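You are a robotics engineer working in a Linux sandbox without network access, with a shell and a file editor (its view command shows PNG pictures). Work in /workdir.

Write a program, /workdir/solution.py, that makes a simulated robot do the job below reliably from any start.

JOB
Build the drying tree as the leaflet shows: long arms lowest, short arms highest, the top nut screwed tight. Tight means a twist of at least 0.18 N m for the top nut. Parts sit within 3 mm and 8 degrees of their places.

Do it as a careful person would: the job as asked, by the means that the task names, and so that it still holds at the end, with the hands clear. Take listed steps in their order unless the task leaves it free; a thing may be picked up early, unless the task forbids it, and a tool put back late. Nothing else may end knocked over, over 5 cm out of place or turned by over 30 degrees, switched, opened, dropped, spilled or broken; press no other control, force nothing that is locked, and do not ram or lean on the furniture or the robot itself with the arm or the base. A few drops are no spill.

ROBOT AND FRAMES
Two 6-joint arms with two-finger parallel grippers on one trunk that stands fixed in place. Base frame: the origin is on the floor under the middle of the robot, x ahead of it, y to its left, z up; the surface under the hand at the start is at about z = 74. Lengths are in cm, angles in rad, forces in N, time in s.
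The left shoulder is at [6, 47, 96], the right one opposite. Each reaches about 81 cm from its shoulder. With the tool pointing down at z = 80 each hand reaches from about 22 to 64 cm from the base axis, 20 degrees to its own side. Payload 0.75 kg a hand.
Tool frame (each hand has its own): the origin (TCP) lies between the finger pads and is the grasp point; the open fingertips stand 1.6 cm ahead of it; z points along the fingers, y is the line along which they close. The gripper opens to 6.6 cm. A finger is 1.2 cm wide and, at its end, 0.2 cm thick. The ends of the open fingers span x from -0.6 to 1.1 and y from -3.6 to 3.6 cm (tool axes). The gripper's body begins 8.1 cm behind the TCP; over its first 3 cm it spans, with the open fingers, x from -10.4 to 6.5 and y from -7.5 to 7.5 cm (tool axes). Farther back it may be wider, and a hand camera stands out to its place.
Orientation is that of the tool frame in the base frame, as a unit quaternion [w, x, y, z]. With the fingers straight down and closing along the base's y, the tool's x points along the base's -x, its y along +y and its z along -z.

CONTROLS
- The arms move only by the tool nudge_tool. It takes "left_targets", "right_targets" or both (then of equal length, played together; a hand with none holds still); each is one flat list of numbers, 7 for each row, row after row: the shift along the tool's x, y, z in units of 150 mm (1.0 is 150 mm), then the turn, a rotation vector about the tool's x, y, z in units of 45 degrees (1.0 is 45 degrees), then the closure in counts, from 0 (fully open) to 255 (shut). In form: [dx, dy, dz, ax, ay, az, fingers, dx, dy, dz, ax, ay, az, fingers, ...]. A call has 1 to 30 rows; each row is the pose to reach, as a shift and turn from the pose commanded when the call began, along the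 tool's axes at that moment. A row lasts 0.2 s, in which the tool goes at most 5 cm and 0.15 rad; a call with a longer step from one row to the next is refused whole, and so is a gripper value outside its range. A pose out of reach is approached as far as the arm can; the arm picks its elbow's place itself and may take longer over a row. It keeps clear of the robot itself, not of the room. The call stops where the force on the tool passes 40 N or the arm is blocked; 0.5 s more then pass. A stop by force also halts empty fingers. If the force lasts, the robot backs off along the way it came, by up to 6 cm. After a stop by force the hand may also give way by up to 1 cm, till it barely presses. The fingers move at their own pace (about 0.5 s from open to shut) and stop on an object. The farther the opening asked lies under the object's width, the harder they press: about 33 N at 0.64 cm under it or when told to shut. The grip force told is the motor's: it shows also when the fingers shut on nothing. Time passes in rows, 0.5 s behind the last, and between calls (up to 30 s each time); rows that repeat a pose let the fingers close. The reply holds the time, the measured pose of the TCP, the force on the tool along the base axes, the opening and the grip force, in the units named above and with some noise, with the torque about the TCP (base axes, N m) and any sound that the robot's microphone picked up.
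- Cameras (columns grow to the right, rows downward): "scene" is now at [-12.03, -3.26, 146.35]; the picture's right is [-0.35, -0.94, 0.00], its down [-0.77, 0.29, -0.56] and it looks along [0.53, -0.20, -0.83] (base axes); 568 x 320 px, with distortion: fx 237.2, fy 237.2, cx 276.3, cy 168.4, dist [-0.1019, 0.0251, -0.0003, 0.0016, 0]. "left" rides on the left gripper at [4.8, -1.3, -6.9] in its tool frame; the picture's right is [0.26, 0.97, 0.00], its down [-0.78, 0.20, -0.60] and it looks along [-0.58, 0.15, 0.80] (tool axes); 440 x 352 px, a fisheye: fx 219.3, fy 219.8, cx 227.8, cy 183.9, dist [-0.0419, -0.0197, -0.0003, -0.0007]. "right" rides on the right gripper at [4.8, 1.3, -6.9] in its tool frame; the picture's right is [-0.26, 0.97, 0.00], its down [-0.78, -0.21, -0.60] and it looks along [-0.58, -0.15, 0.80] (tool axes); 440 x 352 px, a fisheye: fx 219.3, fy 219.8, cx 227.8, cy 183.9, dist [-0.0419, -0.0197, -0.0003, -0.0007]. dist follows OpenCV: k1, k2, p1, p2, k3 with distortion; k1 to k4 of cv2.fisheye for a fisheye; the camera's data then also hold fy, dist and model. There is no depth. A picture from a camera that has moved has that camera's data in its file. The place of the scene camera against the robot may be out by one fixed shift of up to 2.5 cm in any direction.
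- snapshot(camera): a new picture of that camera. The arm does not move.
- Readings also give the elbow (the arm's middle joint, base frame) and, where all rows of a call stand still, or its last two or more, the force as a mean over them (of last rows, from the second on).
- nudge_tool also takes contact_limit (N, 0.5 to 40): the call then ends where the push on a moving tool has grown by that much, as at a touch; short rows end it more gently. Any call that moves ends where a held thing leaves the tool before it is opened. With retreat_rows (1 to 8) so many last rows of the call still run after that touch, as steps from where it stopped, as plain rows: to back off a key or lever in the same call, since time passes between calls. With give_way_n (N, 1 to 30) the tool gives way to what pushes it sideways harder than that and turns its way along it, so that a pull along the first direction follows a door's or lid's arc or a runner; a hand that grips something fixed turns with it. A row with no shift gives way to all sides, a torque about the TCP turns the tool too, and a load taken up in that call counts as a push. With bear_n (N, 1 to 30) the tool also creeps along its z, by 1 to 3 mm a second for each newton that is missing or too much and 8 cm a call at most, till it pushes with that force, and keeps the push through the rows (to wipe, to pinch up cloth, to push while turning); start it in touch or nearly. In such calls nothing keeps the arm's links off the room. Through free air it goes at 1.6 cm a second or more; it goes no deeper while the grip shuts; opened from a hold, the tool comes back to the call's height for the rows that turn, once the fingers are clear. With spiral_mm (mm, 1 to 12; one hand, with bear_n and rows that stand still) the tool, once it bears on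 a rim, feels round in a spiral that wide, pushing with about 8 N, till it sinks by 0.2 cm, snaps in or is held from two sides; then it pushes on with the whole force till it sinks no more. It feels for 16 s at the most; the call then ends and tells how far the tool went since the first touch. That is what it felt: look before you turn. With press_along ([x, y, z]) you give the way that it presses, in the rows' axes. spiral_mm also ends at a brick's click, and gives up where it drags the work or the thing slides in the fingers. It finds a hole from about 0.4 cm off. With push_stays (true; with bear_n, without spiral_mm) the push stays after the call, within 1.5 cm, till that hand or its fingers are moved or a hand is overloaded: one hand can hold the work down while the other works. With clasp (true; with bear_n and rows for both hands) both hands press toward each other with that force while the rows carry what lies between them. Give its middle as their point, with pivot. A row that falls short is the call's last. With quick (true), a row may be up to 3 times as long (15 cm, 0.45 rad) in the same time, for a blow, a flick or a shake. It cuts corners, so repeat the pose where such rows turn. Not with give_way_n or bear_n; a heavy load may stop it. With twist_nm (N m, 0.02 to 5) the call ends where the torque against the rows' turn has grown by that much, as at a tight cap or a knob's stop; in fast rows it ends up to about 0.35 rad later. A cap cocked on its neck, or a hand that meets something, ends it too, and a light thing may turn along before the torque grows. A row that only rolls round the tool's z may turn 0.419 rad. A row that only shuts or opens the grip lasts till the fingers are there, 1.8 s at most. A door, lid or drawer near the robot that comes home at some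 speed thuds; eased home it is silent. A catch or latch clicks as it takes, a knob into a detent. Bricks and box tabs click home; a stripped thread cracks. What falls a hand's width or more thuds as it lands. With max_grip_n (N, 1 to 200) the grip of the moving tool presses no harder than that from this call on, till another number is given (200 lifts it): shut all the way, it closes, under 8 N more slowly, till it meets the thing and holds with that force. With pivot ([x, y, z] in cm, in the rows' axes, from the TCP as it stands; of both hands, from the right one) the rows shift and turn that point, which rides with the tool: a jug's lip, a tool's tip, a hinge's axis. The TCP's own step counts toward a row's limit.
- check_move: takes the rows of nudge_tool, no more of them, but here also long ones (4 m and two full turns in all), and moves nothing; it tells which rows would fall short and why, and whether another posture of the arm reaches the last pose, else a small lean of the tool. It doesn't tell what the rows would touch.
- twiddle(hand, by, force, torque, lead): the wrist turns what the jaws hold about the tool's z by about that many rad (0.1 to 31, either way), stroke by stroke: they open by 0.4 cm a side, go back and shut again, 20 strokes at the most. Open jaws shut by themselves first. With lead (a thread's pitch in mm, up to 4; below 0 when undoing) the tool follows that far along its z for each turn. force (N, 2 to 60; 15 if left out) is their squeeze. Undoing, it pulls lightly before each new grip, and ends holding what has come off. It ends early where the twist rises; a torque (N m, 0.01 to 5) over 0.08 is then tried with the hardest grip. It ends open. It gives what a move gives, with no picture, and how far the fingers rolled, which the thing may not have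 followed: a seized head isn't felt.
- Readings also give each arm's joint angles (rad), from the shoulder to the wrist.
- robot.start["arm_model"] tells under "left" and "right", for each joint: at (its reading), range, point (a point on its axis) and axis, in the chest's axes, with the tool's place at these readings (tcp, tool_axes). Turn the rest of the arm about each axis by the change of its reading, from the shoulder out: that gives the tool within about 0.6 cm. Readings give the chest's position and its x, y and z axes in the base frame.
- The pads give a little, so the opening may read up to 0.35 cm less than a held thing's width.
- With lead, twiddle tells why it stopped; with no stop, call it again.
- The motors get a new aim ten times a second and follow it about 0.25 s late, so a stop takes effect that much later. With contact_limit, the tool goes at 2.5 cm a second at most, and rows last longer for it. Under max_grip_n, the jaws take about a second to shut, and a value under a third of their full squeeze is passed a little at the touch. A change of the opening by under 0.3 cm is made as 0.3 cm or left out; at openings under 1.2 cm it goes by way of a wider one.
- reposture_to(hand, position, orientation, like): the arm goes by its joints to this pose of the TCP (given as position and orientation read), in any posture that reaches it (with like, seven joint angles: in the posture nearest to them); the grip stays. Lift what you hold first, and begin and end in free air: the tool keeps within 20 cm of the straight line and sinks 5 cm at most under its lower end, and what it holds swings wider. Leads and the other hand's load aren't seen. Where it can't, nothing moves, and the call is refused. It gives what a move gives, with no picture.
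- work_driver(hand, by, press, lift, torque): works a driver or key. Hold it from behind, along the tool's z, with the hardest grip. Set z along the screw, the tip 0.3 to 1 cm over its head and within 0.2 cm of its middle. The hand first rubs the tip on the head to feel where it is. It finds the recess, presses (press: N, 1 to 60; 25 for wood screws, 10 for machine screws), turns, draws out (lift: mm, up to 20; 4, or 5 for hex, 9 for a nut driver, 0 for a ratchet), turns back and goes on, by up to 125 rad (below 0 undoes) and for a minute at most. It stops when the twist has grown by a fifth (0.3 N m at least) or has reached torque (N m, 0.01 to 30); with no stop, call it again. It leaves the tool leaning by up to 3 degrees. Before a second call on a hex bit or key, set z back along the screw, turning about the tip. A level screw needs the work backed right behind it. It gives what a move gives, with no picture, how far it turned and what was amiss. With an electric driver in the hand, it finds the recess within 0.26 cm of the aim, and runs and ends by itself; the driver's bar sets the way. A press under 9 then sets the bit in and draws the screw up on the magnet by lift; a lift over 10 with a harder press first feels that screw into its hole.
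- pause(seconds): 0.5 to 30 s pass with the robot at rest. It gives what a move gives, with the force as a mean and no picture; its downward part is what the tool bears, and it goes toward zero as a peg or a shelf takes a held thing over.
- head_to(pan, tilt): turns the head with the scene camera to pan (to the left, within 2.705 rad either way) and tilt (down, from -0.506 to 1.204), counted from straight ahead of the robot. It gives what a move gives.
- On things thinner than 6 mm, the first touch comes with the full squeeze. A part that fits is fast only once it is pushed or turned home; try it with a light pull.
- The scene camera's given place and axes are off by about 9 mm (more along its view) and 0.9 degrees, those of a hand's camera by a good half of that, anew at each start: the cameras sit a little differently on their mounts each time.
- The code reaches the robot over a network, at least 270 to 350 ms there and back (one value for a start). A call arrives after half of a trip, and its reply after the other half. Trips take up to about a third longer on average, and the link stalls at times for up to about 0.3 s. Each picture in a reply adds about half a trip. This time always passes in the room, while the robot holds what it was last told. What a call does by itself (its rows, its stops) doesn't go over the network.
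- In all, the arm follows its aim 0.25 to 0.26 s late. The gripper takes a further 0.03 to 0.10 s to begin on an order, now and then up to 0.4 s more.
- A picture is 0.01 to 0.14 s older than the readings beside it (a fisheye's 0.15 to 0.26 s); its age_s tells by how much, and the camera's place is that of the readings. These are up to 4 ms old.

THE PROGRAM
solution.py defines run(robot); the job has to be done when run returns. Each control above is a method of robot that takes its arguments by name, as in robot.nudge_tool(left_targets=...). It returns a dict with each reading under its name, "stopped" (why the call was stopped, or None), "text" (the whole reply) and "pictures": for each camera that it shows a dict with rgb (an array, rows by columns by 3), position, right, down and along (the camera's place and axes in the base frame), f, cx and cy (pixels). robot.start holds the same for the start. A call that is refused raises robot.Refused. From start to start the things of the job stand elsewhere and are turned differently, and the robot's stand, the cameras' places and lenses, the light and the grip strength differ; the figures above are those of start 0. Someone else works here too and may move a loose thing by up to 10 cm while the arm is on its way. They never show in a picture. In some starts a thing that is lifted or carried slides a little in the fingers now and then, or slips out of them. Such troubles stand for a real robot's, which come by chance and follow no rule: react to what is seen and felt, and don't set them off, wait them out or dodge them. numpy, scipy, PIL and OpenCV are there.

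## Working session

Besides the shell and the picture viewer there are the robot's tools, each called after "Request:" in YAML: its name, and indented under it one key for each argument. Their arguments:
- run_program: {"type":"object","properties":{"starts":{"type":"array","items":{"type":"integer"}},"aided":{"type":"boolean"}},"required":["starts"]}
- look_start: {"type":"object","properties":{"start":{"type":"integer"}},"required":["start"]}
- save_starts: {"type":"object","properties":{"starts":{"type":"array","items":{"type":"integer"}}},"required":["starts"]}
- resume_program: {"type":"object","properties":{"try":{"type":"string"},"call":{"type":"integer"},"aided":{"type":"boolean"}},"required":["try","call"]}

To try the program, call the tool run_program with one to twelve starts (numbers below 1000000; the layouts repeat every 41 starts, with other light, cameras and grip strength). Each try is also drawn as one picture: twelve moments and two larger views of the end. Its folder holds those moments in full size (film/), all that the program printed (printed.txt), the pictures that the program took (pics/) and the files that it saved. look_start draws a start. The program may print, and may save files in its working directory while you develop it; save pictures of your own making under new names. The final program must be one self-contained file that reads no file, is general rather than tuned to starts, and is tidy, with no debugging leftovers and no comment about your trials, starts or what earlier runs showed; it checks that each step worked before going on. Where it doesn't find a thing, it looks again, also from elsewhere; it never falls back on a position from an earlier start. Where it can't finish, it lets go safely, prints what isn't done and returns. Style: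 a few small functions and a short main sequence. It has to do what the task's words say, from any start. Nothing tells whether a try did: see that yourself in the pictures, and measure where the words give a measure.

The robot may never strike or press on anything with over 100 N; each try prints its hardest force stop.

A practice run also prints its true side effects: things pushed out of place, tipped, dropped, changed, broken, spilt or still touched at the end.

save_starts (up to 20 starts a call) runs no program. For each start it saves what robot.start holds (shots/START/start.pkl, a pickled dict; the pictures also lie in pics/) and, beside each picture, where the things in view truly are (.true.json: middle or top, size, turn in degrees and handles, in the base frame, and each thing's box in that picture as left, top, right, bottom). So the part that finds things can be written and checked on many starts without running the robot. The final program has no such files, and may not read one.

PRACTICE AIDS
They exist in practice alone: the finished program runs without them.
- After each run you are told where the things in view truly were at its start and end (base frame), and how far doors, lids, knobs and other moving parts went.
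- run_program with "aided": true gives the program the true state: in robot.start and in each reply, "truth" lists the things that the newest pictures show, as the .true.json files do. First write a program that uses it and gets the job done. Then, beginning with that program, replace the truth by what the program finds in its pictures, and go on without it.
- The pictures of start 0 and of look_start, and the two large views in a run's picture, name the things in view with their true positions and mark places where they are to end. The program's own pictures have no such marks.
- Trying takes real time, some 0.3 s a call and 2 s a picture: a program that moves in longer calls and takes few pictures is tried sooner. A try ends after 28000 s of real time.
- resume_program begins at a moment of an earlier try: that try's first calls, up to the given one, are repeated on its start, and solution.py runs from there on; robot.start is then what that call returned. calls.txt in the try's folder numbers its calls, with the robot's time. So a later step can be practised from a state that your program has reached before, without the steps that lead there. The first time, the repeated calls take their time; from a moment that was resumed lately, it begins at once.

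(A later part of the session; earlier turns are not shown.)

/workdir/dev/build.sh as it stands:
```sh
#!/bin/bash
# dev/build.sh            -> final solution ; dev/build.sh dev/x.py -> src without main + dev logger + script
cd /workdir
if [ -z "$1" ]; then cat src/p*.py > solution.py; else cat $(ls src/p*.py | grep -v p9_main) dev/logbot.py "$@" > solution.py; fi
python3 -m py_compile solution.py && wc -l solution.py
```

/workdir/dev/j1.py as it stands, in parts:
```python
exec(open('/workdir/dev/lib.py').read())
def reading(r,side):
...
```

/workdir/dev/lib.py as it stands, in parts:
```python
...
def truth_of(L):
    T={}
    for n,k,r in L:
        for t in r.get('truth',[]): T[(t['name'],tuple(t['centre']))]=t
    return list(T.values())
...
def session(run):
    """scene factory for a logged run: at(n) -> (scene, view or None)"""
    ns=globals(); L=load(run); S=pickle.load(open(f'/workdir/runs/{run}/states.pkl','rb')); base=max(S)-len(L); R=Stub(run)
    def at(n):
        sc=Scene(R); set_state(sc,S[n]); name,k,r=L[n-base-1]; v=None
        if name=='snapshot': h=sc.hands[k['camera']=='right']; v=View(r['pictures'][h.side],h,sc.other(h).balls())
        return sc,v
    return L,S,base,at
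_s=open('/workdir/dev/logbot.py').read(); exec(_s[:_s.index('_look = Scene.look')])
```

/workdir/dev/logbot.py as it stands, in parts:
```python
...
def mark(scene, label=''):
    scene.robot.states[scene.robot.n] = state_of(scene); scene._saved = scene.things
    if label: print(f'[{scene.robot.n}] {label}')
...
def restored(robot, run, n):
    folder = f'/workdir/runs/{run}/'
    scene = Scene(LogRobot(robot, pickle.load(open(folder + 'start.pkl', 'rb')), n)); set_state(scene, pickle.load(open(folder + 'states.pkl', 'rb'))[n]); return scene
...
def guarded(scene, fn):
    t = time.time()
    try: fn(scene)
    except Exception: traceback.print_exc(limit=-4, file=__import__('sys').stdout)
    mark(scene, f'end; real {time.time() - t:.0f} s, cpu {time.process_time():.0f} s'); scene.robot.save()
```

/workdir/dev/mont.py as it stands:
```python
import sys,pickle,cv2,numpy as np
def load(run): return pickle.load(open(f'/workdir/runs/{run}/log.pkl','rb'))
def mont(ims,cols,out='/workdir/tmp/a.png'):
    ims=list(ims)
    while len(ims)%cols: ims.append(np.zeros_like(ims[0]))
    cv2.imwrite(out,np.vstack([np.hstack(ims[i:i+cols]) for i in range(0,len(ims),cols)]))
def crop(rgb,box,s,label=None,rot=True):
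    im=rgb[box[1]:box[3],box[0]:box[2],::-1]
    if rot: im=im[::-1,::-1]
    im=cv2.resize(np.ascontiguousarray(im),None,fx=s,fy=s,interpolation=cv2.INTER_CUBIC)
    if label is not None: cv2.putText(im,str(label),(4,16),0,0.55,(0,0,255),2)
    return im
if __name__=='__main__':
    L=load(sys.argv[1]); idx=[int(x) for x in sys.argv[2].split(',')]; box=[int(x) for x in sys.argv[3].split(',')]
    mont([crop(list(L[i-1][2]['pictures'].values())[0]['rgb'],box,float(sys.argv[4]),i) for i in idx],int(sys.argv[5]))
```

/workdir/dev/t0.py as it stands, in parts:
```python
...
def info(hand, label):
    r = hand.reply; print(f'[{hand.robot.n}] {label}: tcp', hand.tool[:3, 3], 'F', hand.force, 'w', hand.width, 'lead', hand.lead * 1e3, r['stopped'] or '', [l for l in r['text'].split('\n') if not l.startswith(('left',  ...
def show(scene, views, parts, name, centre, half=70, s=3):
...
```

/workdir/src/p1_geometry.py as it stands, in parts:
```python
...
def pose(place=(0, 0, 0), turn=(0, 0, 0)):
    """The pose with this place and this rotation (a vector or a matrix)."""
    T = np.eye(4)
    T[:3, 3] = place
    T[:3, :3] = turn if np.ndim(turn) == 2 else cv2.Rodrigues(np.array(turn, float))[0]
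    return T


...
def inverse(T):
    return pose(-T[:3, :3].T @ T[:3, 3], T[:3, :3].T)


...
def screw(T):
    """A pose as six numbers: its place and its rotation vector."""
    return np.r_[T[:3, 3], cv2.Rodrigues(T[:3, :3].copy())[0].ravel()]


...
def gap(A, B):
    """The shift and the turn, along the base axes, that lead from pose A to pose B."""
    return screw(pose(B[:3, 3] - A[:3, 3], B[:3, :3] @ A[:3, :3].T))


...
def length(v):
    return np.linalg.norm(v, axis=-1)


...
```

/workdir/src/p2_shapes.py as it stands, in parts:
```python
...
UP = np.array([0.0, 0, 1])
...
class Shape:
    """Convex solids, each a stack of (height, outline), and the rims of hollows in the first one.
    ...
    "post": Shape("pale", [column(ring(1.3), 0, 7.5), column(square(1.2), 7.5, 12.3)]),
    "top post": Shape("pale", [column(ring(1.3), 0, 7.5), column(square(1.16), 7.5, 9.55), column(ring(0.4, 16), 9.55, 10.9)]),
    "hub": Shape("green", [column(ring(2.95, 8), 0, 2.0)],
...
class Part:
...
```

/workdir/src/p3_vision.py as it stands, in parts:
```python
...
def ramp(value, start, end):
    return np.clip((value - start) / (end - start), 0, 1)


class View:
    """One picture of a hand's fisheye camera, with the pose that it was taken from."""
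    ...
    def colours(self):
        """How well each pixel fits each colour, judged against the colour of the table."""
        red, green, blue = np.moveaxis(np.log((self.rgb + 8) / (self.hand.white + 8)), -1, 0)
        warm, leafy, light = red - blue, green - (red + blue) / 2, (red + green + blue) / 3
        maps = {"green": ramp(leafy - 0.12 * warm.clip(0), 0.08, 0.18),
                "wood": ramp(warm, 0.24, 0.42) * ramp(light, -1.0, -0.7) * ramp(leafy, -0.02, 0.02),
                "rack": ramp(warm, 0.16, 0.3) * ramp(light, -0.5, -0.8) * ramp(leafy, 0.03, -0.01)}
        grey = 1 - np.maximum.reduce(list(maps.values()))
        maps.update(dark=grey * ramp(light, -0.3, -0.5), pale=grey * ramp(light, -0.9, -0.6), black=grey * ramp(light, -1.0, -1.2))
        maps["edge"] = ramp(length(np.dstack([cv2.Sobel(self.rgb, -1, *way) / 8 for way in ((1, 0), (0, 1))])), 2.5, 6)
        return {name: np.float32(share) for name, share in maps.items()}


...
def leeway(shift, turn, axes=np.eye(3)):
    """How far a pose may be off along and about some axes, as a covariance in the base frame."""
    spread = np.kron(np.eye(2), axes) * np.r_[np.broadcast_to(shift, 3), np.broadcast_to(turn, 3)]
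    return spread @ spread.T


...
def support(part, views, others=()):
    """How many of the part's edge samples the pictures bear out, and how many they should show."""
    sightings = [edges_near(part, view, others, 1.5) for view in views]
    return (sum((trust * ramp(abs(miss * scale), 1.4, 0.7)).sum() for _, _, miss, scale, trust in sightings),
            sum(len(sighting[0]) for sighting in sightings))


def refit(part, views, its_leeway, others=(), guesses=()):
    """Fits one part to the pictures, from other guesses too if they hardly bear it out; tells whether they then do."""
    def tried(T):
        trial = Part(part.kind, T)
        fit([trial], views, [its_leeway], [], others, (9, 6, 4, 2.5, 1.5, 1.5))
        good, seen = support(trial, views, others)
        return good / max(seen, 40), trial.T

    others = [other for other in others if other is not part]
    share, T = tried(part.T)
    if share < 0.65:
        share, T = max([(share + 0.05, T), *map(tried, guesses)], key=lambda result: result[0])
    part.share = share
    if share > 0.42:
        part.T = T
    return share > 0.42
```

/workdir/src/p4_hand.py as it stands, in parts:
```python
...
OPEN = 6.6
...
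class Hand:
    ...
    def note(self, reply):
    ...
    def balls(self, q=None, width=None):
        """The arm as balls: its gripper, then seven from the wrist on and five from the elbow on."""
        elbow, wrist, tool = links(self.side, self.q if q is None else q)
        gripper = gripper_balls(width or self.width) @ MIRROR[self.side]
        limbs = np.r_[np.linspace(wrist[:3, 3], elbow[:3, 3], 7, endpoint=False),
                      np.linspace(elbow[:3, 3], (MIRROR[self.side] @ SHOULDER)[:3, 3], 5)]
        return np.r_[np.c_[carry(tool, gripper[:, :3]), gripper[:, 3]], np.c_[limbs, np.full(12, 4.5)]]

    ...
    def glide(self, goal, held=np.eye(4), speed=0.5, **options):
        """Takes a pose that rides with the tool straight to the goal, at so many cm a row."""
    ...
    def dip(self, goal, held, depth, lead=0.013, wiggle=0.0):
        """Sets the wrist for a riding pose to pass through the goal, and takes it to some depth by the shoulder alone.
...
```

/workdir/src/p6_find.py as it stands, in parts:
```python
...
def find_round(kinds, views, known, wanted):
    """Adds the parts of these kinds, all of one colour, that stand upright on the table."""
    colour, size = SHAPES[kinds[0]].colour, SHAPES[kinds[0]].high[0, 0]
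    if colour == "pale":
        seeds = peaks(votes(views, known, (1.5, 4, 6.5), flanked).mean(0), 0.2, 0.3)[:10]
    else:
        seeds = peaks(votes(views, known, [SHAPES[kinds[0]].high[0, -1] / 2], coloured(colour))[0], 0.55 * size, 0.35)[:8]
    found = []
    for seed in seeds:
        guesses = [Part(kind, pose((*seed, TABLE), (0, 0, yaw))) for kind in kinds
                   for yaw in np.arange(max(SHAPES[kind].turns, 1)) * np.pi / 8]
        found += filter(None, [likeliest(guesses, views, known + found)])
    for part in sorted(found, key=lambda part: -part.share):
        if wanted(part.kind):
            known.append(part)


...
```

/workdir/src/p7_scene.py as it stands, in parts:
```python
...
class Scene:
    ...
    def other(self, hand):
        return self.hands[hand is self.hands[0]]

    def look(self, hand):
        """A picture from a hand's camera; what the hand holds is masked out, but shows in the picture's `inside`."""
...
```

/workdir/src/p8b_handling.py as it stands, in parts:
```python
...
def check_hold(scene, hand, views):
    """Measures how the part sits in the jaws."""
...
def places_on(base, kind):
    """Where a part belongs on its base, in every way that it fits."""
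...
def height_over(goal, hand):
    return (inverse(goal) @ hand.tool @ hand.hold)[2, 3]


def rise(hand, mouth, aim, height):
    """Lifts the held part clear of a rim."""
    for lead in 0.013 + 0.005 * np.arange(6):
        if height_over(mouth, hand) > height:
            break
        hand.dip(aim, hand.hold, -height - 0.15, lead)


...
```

View /workdir/runs/026_start40/top.png

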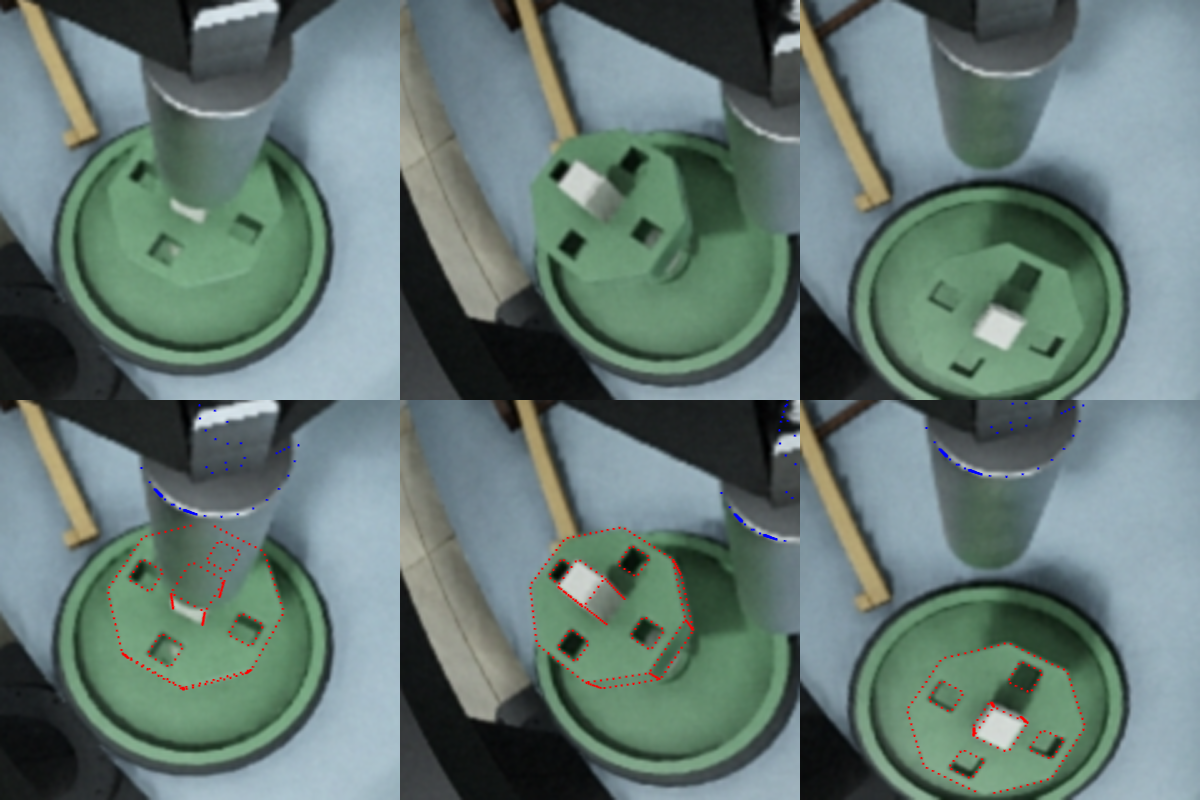

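```bash
cd /workdir && python3 - <<'EOF'
def sub(path, old, new, count=1):
    s=open(path).read(); assert old in s,(path,old); open(path,'w').write(s.replace(old,new,count))
sub('dev/lib.py','''v=View(r['pictures'][h.side],h,sc.other(h).balls())
''','''sc.robot=type('R',(),{'snapshot':staticmethod(lambda camera:r)}); v=sc.look(h)
''')
sub('dev/lib.py','''_s=open('/workdir/dev/logbot.py')''','''exec(open('/workdir/dev/t0.py').read())
_s=open('/workdir/dev/logbot.py')''')
sub('src/p2_shapes.py','"top post": Shape("pale"','"top post": Shape("metal"')
sub('src/p3_vision.py','''        maps["edge"] = ramp(length(np.dstack([cv2.Sobel(self.rgb, -1, *way) / 8 for way in ((1, 0), (0, 1))])), 2.5, 6)
''','''        maps["metal"] = np.maximum(maps["pale"], 0.8 * (1 - maps["wood"]) * (1 - maps["black"]))  # it mirrors what is near
''')
sub('src/p3_vision.py','''        good, seen = support(trial, views, others)
        return good / max(seen, 40), trial.T

    others = [other for other in others if other is not part]
    share, T = tried(part.T)
    if share < 0.65:
        share, T = max([(share + 0.05, T), *map(tried, guesses)], key=lambda result: result[0])
    part.share = share
    if share > 0.42:
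        part.T = T
    return share > 0.42
''','''        good, seen = support(trial, views, others)
        return good - 0.35 * seen, good / max(seen, 40), trial.T

    others = [other for other in others if other is not part]
    merit, part.share, T = tried(part.T)
    if part.share < 0.65:
        _, part.share, T = max([(merit + 5 * len(views), part.share, T), *map(tried, guesses)], key=lambda result: result[0])
    if part.share > 0.42:
        part.T = T
    return part.share > 0.42
''')
sub('src/p6_find.py','''    if colour == "pale":''','''    if "post" in kinds[0]:''')
EOF
grep -n '"edge"' src/*.py; cat > tmp/t.py <<'EOF'
import sys; sys.path.insert(0,'/workdir/dev')
from lib import *
L,S,base,at=session('026_start40'); ns=[base+i+1 for i,l in enumerate(L) if l[0]=='snapshot']; print(ns)
sc,_=at(ns[2]); R=sc.hands[1]; h0=R.hold.copy(); views=[at(n)[1] for n in ns[2:]]
for vs in ([views[0]],[views[1]],[views[2]],views):
    R.hold=h0.copy(); t=time.time(); print(check_hold(sc,R,vs),gap(h0,R.hold),support(Part('top post',R.hold),[v.inside for v in vs]),time.time()-t)
for v in views: v.hand=R
show(sc,views,[],'tmp/a',sc.tree[-1].T[:3,3]+6*UP,90,2.2)
EOF
python3 tmp/t.py
```

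```text
[272, 274, 282, 284, 286]
True [-0.07 -0.07 -0.09  0.   -0.    0.  ] (np.float64(76.18913733115342), 124) 0.20638489723205566
True [-0.06 -0.06 -0.04  0.   -0.    0.  ] (np.float64(78.35833381086778), 124) 0.19545984268188477
True [-0.09 -0.08 -0.06  0.   -0.    0.  ] (np.float64(90.87058489526498), 122) 0.013249635696411133
True [-0.08 -0.07 -0.06  0.   -0.    0.01] (np.float64(245.04669989161772), 369) 0.024264097213745117
```

View /workdir/tmp/a.png

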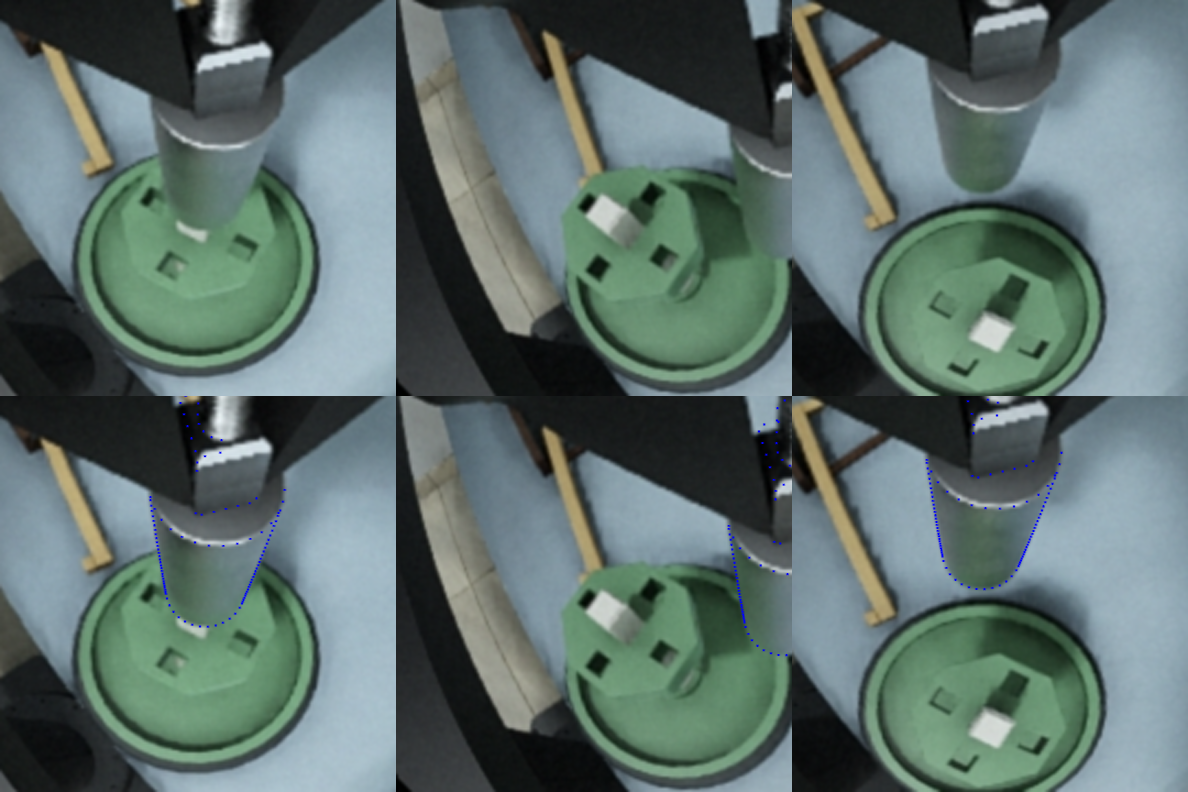

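```bash
cd /workdir && dev/build.sh dev/t0.py dev/t1.py
```

```text
1361 solution.py
```

Request:
resume_program:
  try: "018_start40"
  call: 268
  aided: true

```text
start 40: the program ran to its end; ended at 706 s after 86 calls; force stops 0; side effects: tree knob is still touched; picture: runs/027_start40/film.png
truly, at the start (base frame, cm): drying tree foot middle [42.0, -8.5, 76.9], turned 88.0 degrees; drip dish middle [59.8, 20.3, 74.8], turned 175.0 degrees; post middle [60.9, -14.1, 80.1], turned -124.0 degrees; hub middle [63.0, -4.2, 75.0], turned 110.0 degrees; long arm middle [31.4, 12.3, 75.1], turned -101.0 degrees; long arm middle [37.6, -26.1, 76.5], turned -8.0 degrees; long arm middle [43.8, 17.8, 74.6], turned -92.0 degrees; long arm middle [37.1, -29.7, 76.5], turned -8.0 degrees; post middle [53.0, -31.1, 80.1], turned -89.0 degrees; hub middle [58.5, -39.1, 75.0], turned -13.0 degrees; medium arm middle [57.3, 38.7, 74.6], turned -157.0 degrees; medium arm middle [35.1, -33.0, 76.5], turned -8.0 degrees; medium arm middle [35.0, 27.8, 76.5], turned 0.0 degrees; medium arm middle [34.6, -36.6, 76.5], turned -8.0 degrees; threaded top post middle [50.9, -26.6, 79.5], turned -67.0 degrees; hub middle [48.0, -41.1, 75.0], turned -174.0 degrees
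truly, at the end (base frame, cm): drying tree foot middle [29.8, -5.5, 76.9], turned 156.0 degrees; drip dish middle [29.8, -5.4, 76.0], turned 83.0 degrees; post middle [60.9, -14.1, 80.1], turned -124.0 degrees; hub middle [63.0, -4.2, 75.0], turned 110.0 degrees; long arm middle [31.4, 12.3, 75.1], turned -101.0 degrees; long arm middle [37.6, -26.1, 76.5], turned -8.0 degrees; long arm middle [43.8, 17.8, 74.6], turned -92.0 degrees; long arm middle [37.1, -29.7, 76.5], turned -8.0 degrees; post middle [29.8, -5.5, 83.1], turned 65.0 degrees; hub middle [29.8, -5.5, 95.0], turned 155.0 degrees; medium arm middle [57.3, 38.7, 74.6], turned -157.0 degrees; medium arm middle [35.1, -33.0, 76.5], turned -8.0 degrees; medium arm middle [35.0, 27.8, 76.5], turned 0.0 degrees; medium arm middle [34.6, -36.6, 76.5], turned -8.0 degrees; threaded top post middle [29.8, -5.5, 92.0], turned 20.0 degrees; hub middle [29.8, -5.5, 85.5], turned 21.0 degrees
top cost 6.256269377602486e-05 [np.float64(2.8000000000000007)]
[278] picked
share 0.7392330771684924 [ 0.16  0.09  0.06  0.   -0.01  0.  ]
[287] lined up
base moved [ 0.18 -0.29 -0.04 -0.01 -0.02 -0.01] hold moved [-0.03 -0.08 -0.03 -0.    0.    0.01]
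   peck [0 0] [-0.79 -0.38 -6.19 -0.11  1.11 -0.79]
[290] threaded
left 0.03505404353734498
[296] slid: tcp [29.98 -5.46 96.07] F [-0.5 -2.2  4.2] w 1.09 lead [ -0.53  27.72  -3.76   1.41   8.42 -11.69]  []
top [('post', [29.8, -5.5, 83.1], 65.0, 0, [77.0, 89.3]), ('threaded top post', [29.8, -5.5, 92.0], 20.0, 0, [86.5, 97.4]), ('hub', [29.8, -5.5, 85.5], 20.0, 0, [84.5, 86.5])]
[300] placed
hub cost 0.08332882937405377 [np.float64(3.4000000000000004), np.float64(2.0500000000000007)]
[310] picked
share 0.7449678931554116 [-0.17 -0.04 -0.12 -0.    0.01  0.  ]
[322] lined up
base moved [ 0.13  0.38  0.12  0.01 -0.    0.  ] hold moved [-0.03 -0.11 -0.02  0.01  0.    0.01]
   peck [0 0] [ -0.44  -0.37 -10.73   2.18   0.13  -0.18]
[325] threaded
   peck [0 0] [ 0.01  0.37 -5.9   1.85  0.19 -0.37]
[329] threaded
left 0.04268313430576143
[331] slid: tcp [29.52 -5.56 96.32] F [3.86 6.34 3.09] w 5.8 lead [ -3.3   -8.38  22.28   0.11 -14.05   7.  ]  []
hub [('post', [29.8, -5.5, 83.1], 65.0, 0, [77.0, 89.3]), ('hub', [29.8, -5.5, 95.0], 155.0, 0, [94.0, 96.0]), ('threaded top post', [29.8, -5.5, 92.0], 20.0, 0, [86.5, 97.4]), ('hub', [29.8, -5.5, 85.5], 21.0, 0, [84.5, 86.5])]
[335] placed
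nut cost 0.00022040534142586665 [np.float64(1.4000000000000004)]
[345] picked
share 0.5682678471718231 [ 0.    0.02  0.04 -0.   -0.    0.  ]
[354] lined up
base moved [-0.2  -0.38 -0.03 -0.01  0.01  0.01] hold moved [-0.04 -0.04  0.04 -0.    0.    0.  ]
[354] end; real 148 s, cpu 7 s
```

View /workdir/runs/027_start40/nut.png

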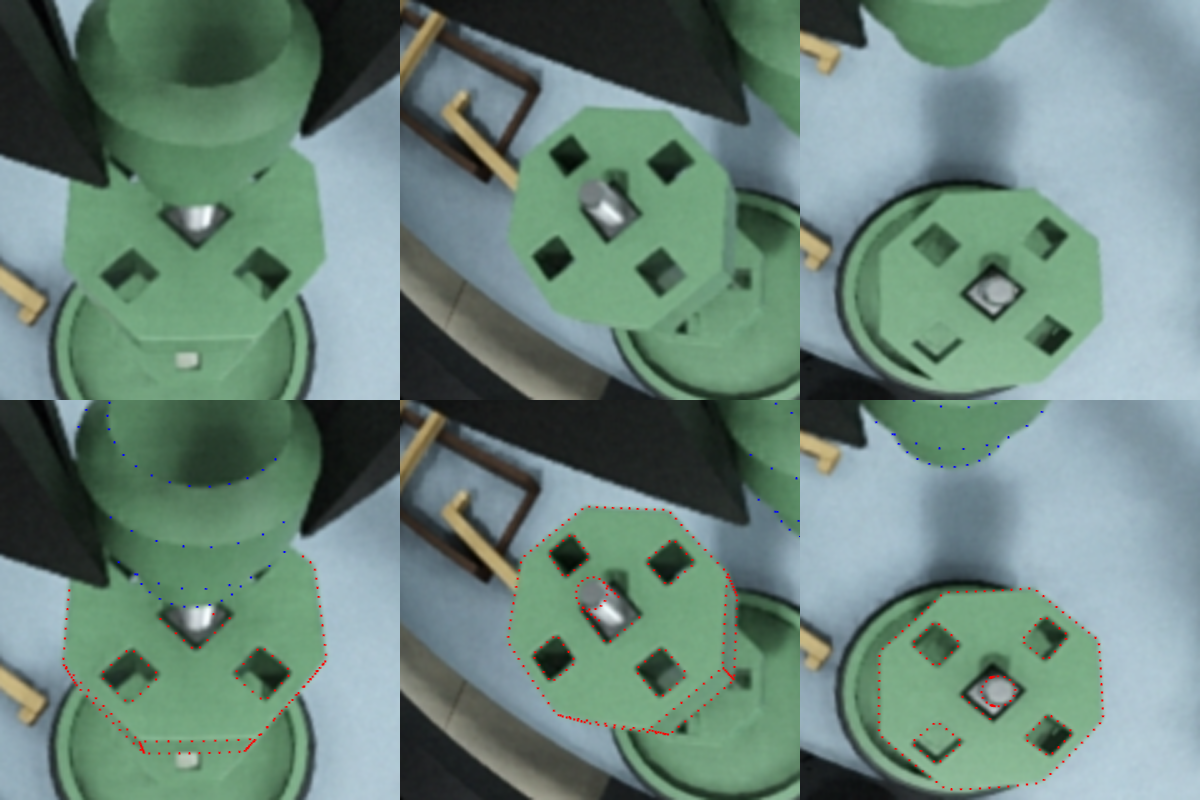

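```bash
cd /workdir && ls runs/005_start17/pics runs/006_start17/pics | head -40; cat runs/005_start17/solution.py | tail -22 | cut -c1-200; python3 - <<'EOF'
import sys; sys.path.insert(0,'/workdir/dev')
from lib import *
L=load('027_start40')
print([t for t in truth_of(L) if 'nut' in t['name']][:3]); print({t['name'] for t in truth_of(L)})
EOF
```

```text
runs/005_start17/pics:
000_left.json
000_left.png
000_right.json
000_right.png
000_scene.json
000_scene.png
006_left.json
006_left.png
008_left.json
008_left.png
011_left.json
011_left.png
013_left.json
013_left.png
015_left.json
015_left.png
018_left.json
018_left.png

runs/006_start17/pics:
000_left.json
000_left.png
000_right.json
000_right.png
000_scene.json
000_scene.png
001_scene.json
001_scene.png
005_right.json
005_right.png
007_right.json
007_right.png
010_right.json
010_right.png
012_right.json
012_right.png
018_right.json
018_right.png
020_right.json
            part,poses=poses[:30],poses[30:]
            a,A=s.cmd[h]; rows=[]
            for q,Q in part: rows+=list(A.T@(q-a)/15)+list(rv(A.T@Q)/(np.pi/4))+[s.grip[h]]
            r=s.call('nudge_tool',**{h+'_targets':[float(x) for x in rows]},**k)
            s.cmd[h]=part[-1]
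            if r['stopped']:
                print('STOP',r['stopped']); s.cmd[h]=s.pose(h); break
        return r
    def snap(s,c): return s.call('snapshot',camera=c)
    def save(s): pickle.dump(s.log,open('log.pkl','wb'))
def run(robot):
    b=Bot(robot)
    r=b.move('right',[35,-50,100],DOWN); print(r['text']); print(list(r.keys()), list(r['pictures']))
    r=b.call('head_to',pan=0.,tilt=0.75); print(r['text'], list(r['pictures']))
    R=Rz(-0.15)@Ry(-0.6)@DOWN
    b.move('left',[55,20,100],R)
    for y,zs in ((17,(96,86)),(4,(86,96)),(-7,(96,86))):
      for z in zs:
        r=b.move('left',[66+(z-86)*0.3,y,z],R); print(b.pose('left')[0], r['stopped'])
        r=b.snap('left')
    print(r['text'])
    b.save()
[]
{'medium arm', 'drip dish', 'threaded top post', 'post', 'long arm', 'drying tree foot', 'hub'}
```

```bash
cd /workdir && python3 - <<'EOF'
import sys; sys.path.insert(0,'/workdir/dev')
from lib import *
ims=[cv2.imread(f'runs/005_start17/pics/{n:03d}_left.png')[::-1,::-1] for n in (13,15)]
L,S,base,at=session('027_start40'); ns=[base+i+1 for i,l in enumerate(L) if l[0]=='snapshot']
r=L[ns[-1]-base-1][2]['pictures']['right']['rgb'][::-1,::-1,::-1]; r2=L[ns[-5]-base-1][2]['pictures']['right']['rgb'][::-1,::-1,::-1]
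mont([cv2.resize(np.ascontiguousarray(i),None,fx=1.6,fy=1.6,interpolation=cv2.INTER_CUBIC) for i in ims+[r,r2]],2)
print([t for t in truth_of(load('010_start40')) if 'nut' in t['name']][:3])
EOF
```

```text
[]
```

View /workdir/tmp/a.png

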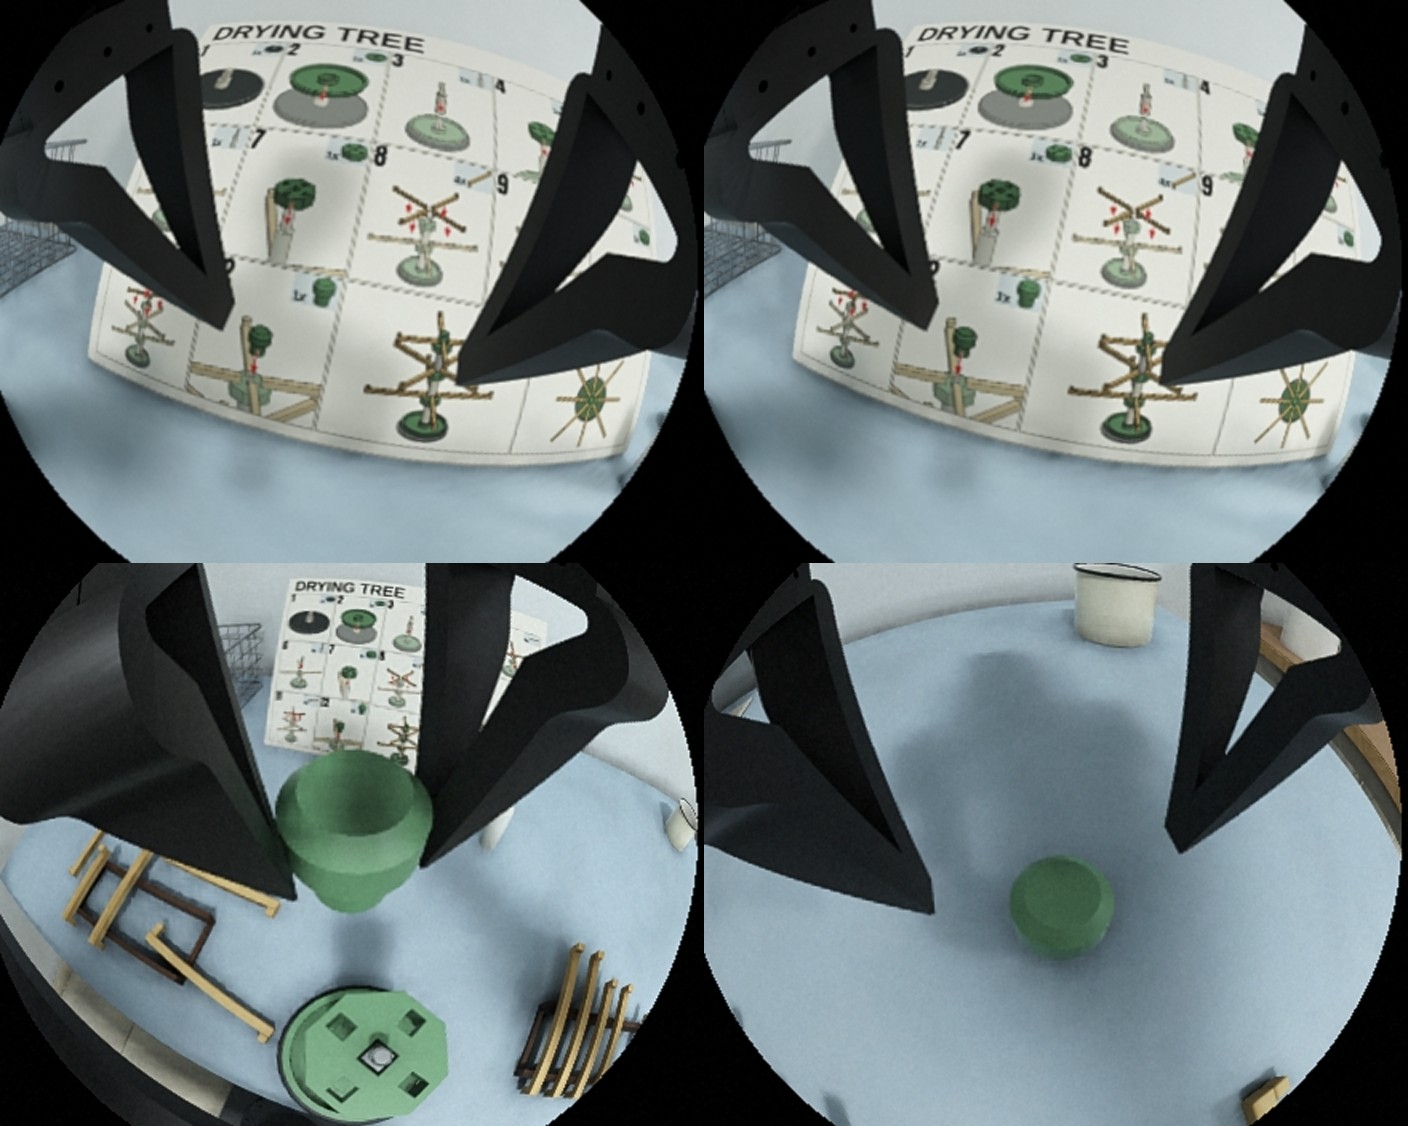

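```bash
cd /workdir && cat > dev/t1.py <<'EOF'
def test(scene):
    L, R = scene.hands; top = scene.parts[8]; nut = R.held
    goal = min([top.T @ p for p in places_on(top, 'nut')], key=lambda g: length(gap(g, nut.T)[3:])); mouth = goal @ pose((0, 0, 1.4))
    R.glide(mouth @ pose((0, 0, 0.5)), R.hold, speed=0.3)
    for k in range(3):
        rise(R, mouth, mouth, .3); R.dip(mouth, R.hold, .6, wiggle=.04); print('peck', screw(inverse(mouth) @ R.tool @ R.hold) * [10, 10, 10, 57, 57, 57]); info(R, '')
        if height_over(mouth, R) < -.3: break
    R.dip(mouth, R.hold, 1.0, wiggle=.04); print('deeper', screw(inverse(mouth) @ R.tool @ R.hold) * [10, 10, 10, 57, 57, 57]); info(R, ''); mark(scene, 'on')
    R.held = None
    for k in range(5):
        r = scene.robot.twiddle(hand='right', by=6.3, force=15, torque=.3, lead=1.25); R.note(r); R.lead = np.zeros(6); R.closure = 255 * (1 - R.width / OPEN)
        info(R, f'twiddle {screw(inverse(goal) @ R.tool @ R.hold) * [10, 10, 10, 57, 57, 57]} t={r["clock"]}')
        v = scene.look(R); refit(nut, [v], leeway((.3, .3, .5), .05), scene.parts); print('   nut at', screw(inverse(goal) @ nut.T) * [10, 10, 10, 57, 57, 57], nut.share)
    print(r['text'], r.keys())
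def run(robot): guarded(restored(robot, '027_start40', 354), test)
EOF
dev/build.sh dev/t0.py dev/t1.py
```

```text
1358 solution.py
```

Request:
resume_program:
  try: "027_start40"
  call: 354
  aided: true

```text
start 40: the program ran to its end; ended at 891 s after 13 calls; force stops 0; side effects: tree hub1 is still touched; tree knob is still touched; picture: runs/028_start40/film.png
truly, at the start (base frame, cm): drying tree foot middle [42.0, -8.5, 76.9], turned 88.0 degrees; drip dish middle [59.8, 20.3, 74.8], turned 175.0 degrees; post middle [60.9, -14.1, 80.1], turned -124.0 degrees; hub middle [63.0, -4.2, 75.0], turned 110.0 degrees; long arm middle [31.4, 12.3, 75.1], turned -101.0 degrees; long arm middle [37.6, -26.1, 76.5], turned -8.0 degrees; long arm middle [43.8, 17.8, 74.6], turned -92.0 degrees; long arm middle [37.1, -29.7, 76.5], turned -8.0 degrees; post middle [53.0, -31.1, 80.1], turned -89.0 degrees; hub middle [58.5, -39.1, 75.0], turned -13.0 degrees; medium arm middle [57.3, 38.7, 74.6], turned -157.0 degrees; medium arm middle [35.1, -33.0, 76.5], turned -8.0 degrees; medium arm middle [35.0, 27.8, 76.5], turned 0.0 degrees; medium arm middle [34.6, -36.6, 76.5], turned -8.0 degrees; threaded top post middle [50.9, -26.6, 79.5], turned -67.0 degrees; hub middle [48.0, -41.1, 75.0], turned -174.0 degrees
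truly, at the end (base frame, cm): drying tree foot middle [29.8, -5.5, 76.9], turned 156.0 degrees; drip dish middle [29.8, -5.4, 76.0], turned 83.0 degrees; post middle [60.9, -14.1, 80.1], turned -124.0 degrees; hub middle [63.0, -4.2, 75.0], turned 110.0 degrees; long arm middle [31.4, 12.3, 75.1], turned -101.0 degrees; long arm middle [37.6, -26.1, 76.5], turned -8.0 degrees; long arm middle [43.8, 17.8, 74.6], turned -92.0 degrees; long arm middle [37.1, -29.7, 76.5], turned -8.0 degrees; post middle [29.9, -5.5, 83.2], turned 66.0 degrees; hub middle [30.2, -5.7, 95.0], turned 157.0 degrees; medium arm middle [57.3, 38.7, 74.6], turned -157.0 degrees; medium arm middle [35.1, -33.0, 76.5], turned -8.0 degrees; medium arm middle [35.0, 27.8, 76.5], turned 0.0 degrees; medium arm middle [34.6, -36.6, 76.5], turned -8.0 degrees; threaded top post middle [30.1, -5.6, 92.0], turned 22.0 degrees; hub middle [29.9, -5.6, 85.5], turned 22.0 degrees
['fingers rolled: 0.052', 'strokes: 3', 'stopped: the arm has no room for the strokes']
   nut at [ 2.22  0.81  7.97  1.34 -0.65 -0.39] 0.7713129431587424
[362] twiddle [   4.97    1.09   -5.79   -1.25    0.66 -150.63] t=828.0: tcp [30.4  -5.38 98.37] F [3.43 5.99 1.77] w 6.61 lead [0. 0. 0. 0. 0. 0.]  ['fingers rolled: 0.052', 'strokes: 3']
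   nut at [ 0.95  1.48  7.93  0.84 -0.73 -0.1 ] 0.7085201367770496
[364] twiddle [   6.75   -0.64  -11.23   -1.62    1.1  -151.11] t=887.7: tcp [30.67 -5.43 97.83] F [1.34 0.94 1.96] w 4.31 lead [0. 0. 0. 0. 0. 0.] the grip shut on nothing ['fingers rolled: 0.017', 'strokes: 1', 'stopped: the grip shut on nothing']
   nut at [-0.57  2.97  8.16  0.43 -1.46  0.08] 0.6567668924876398
[366] twiddle [   7.98   -1.87  -11.31   -1.26    0.66 -151.11] t=890.4: tcp [30.82 -5.46 97.82] F [2.25 1.54 4.2 ] w 4.26 lead [0. 0. 0. 0. 0. 0.] the jaws are shut, and hold nothing ['fingers rolled: 0.0', 'strokes: 0', 'stopped: the jaws are shut, and hold nothing']
   nut at [ 0.13  2.31  8.15  1.08 -1.26  0.26] 0.6226675823342114
clock: 890.4
left_position: [31.47, 59.57, 98.73]
left_orientation: [-0.016, -0.227, 0.974, -0.015]
left_force: [3.2, 1.6, 1.2]
left_mean force: [4.25, 1.54, 1.01]
left_torque: [0.0, 0.05, 0.08]
left_grip_width: 6.55
left_grip_force: 0.1
left_joint angles: [-0.475, -0.187, 0.0, 2.025, 0.023, 1.344, -0.023]
left_elbow: [6.21, 47.11, 126.59]
right_position: [30.41, -5.15, 97.66]
right_orientation: [-0.014, 0.85, 0.526, -0.013]
right_force: [1.4, 0.8, 3.7]
right_mean force: [2.25, 1.54, 4.2]
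right_torque: [0.05, -0.15, 0.07]
right_grip_width: 4.26
right_grip_force: 17.0
right_joint angles: [1.028, 0.463, 0.0, 1.192, 0.037, 1.496, 3.056]
right_elbow: [15.71, -31.01, 120.19]
chest position: [0.01, 0.0, 95.98]
chest axes: [[1.0, 0.0, 0.0], [0.0, 1.0, 0.0], [0.0, 0.0, 1.0]]
head pan, tilt: [-0.286, 0.955]
stops so far: 1, the hardest at 46 N
fingers rolled: 0.0
strokes: 0
stopped: the jaws are shut, and hold nothing dict_keys(['stopped', 'text', 'clock', 'left_position', 'left_orientation', 'left_force', 'left_mean force', 'left_torque', 'left_grip_width', 'left_grip_force', 'left_joint angles', 'left_elbow', 'right_position', 'right_orientation', 'right_force', 'right_mean force', 'right_torque', 'right_grip_width', 'right_grip_force', 'right_joint angles', 'right_elbow', 'chest position', 'chest axes', 'head pan, tilt', 'stops so far', 'fingers rolled', 'strokes', 'truth', 'pictures'])
[367] end; real 177 s, cpu 1 s
```

```bash
cd /workdir && cut -c1-260 runs/028_start40/printed.txt | head -14; cat runs/028_start40/calls.txt | tail -14 | cut -c1-200
```

```text
peck [ 2.17  1.49 -5.64 -0.25  0.8  -0.58]
[356] : tcp [30.04 -5.54 99.79] F [1.3 3.6 3.8] w 3.22 lead [ -0.85  17.    -4.98  -0.08  15.97 -11.06]  []
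deeper [ 2.58  1.66 -5.75 -0.21  0.91 -0.44]
[357] : tcp [30.07 -5.5  99.78] F [-0.7  0.2  4.5] w 3.22 lead [ 0.68 18.94  4.78 -3.17  7.6  -7.03]  []
[357] on
[358] twiddle [   2.35    0.97    6.78   -1.21   -0.33 -150.28] t=740.8: tcp [30.16 -5.52 99.63] F [2.1 3.7 2.9] w 3.28 lead [0. 0. 0. 0. 0. 0.] the arm has no room for the strokes ['fingers rolled: 2.531', 'strokes: 5', 'stopped: the arm has no room for the s
   nut at [ 1.92  0.84  7.88  1.21 -0.69 -0.43] 0.7328047928190955
[360] twiddle [   3.61    1.34    6.53   -0.99    0.41 -150.27] t=767.4: tcp [30.26 -5.44 99.61] F [-2.  -0.7  0.2] w 3.25 lead [0. 0. 0. 0. 0. 0.] the arm has no room for the strokes ['fingers rolled: 0.052', 'strokes: 3', 'stopped: the arm has no room for th
   nut at [ 2.22  0.81  7.97  1.34 -0.65 -0.39] 0.7713129431587424
[362] twiddle [   4.97    1.09   -5.79   -1.25    0.66 -150.63] t=828.0: tcp [30.4  -5.38 98.37] F [3.43 5.99 1.77] w 6.61 lead [0. 0. 0. 0. 0. 0.]  ['fingers rolled: 0.052', 'strokes: 3']
   nut at [ 0.95  1.48  7.93  0.84 -0.73 -0.1 ] 0.7085201367770496
[364] twiddle [   6.75   -0.64  -11.23   -1.62    1.1  -151.11] t=887.7: tcp [30.67 -5.43 97.83] F [1.34 0.94 1.96] w 4.31 lead [0. 0. 0. 0. 0. 0.] the grip shut on nothing ['fingers rolled: 0.017', 'strokes: 1', 'stopped: the grip shut on nothing']
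   nut at [-0.57  2.97  8.16  0.43 -1.46  0.08] 0.6567668924876398
[366] twiddle [   7.98   -1.87  -11.31   -1.26    0.66 -151.11] t=890.4: tcp [30.82 -5.46 97.82] F [2.25 1.54 4.2 ] w 4.26 lead [0. 0. 0. 0. 0. 0.] the jaws are shut, and hold nothing ['fingers rolled: 0.0', 'strokes: 0', 'stopped: the jaws are shut, and hold 
354 705.5 s nudge_tool
355 706.9 s nudge_tool
356 709.3 s nudge_tool
357 711.7 s nudge_tool
358 740.8 s twiddle
359 741.2 s snapshot
360 767.4 s twiddle
361 767.8 s snapshot
362 828.0 s twiddle
363 828.3 s snapshot
364 887.7 s twiddle
365 888.0 s snapshot
366 890.4 s twiddle
367 890.7 s snapshot
```

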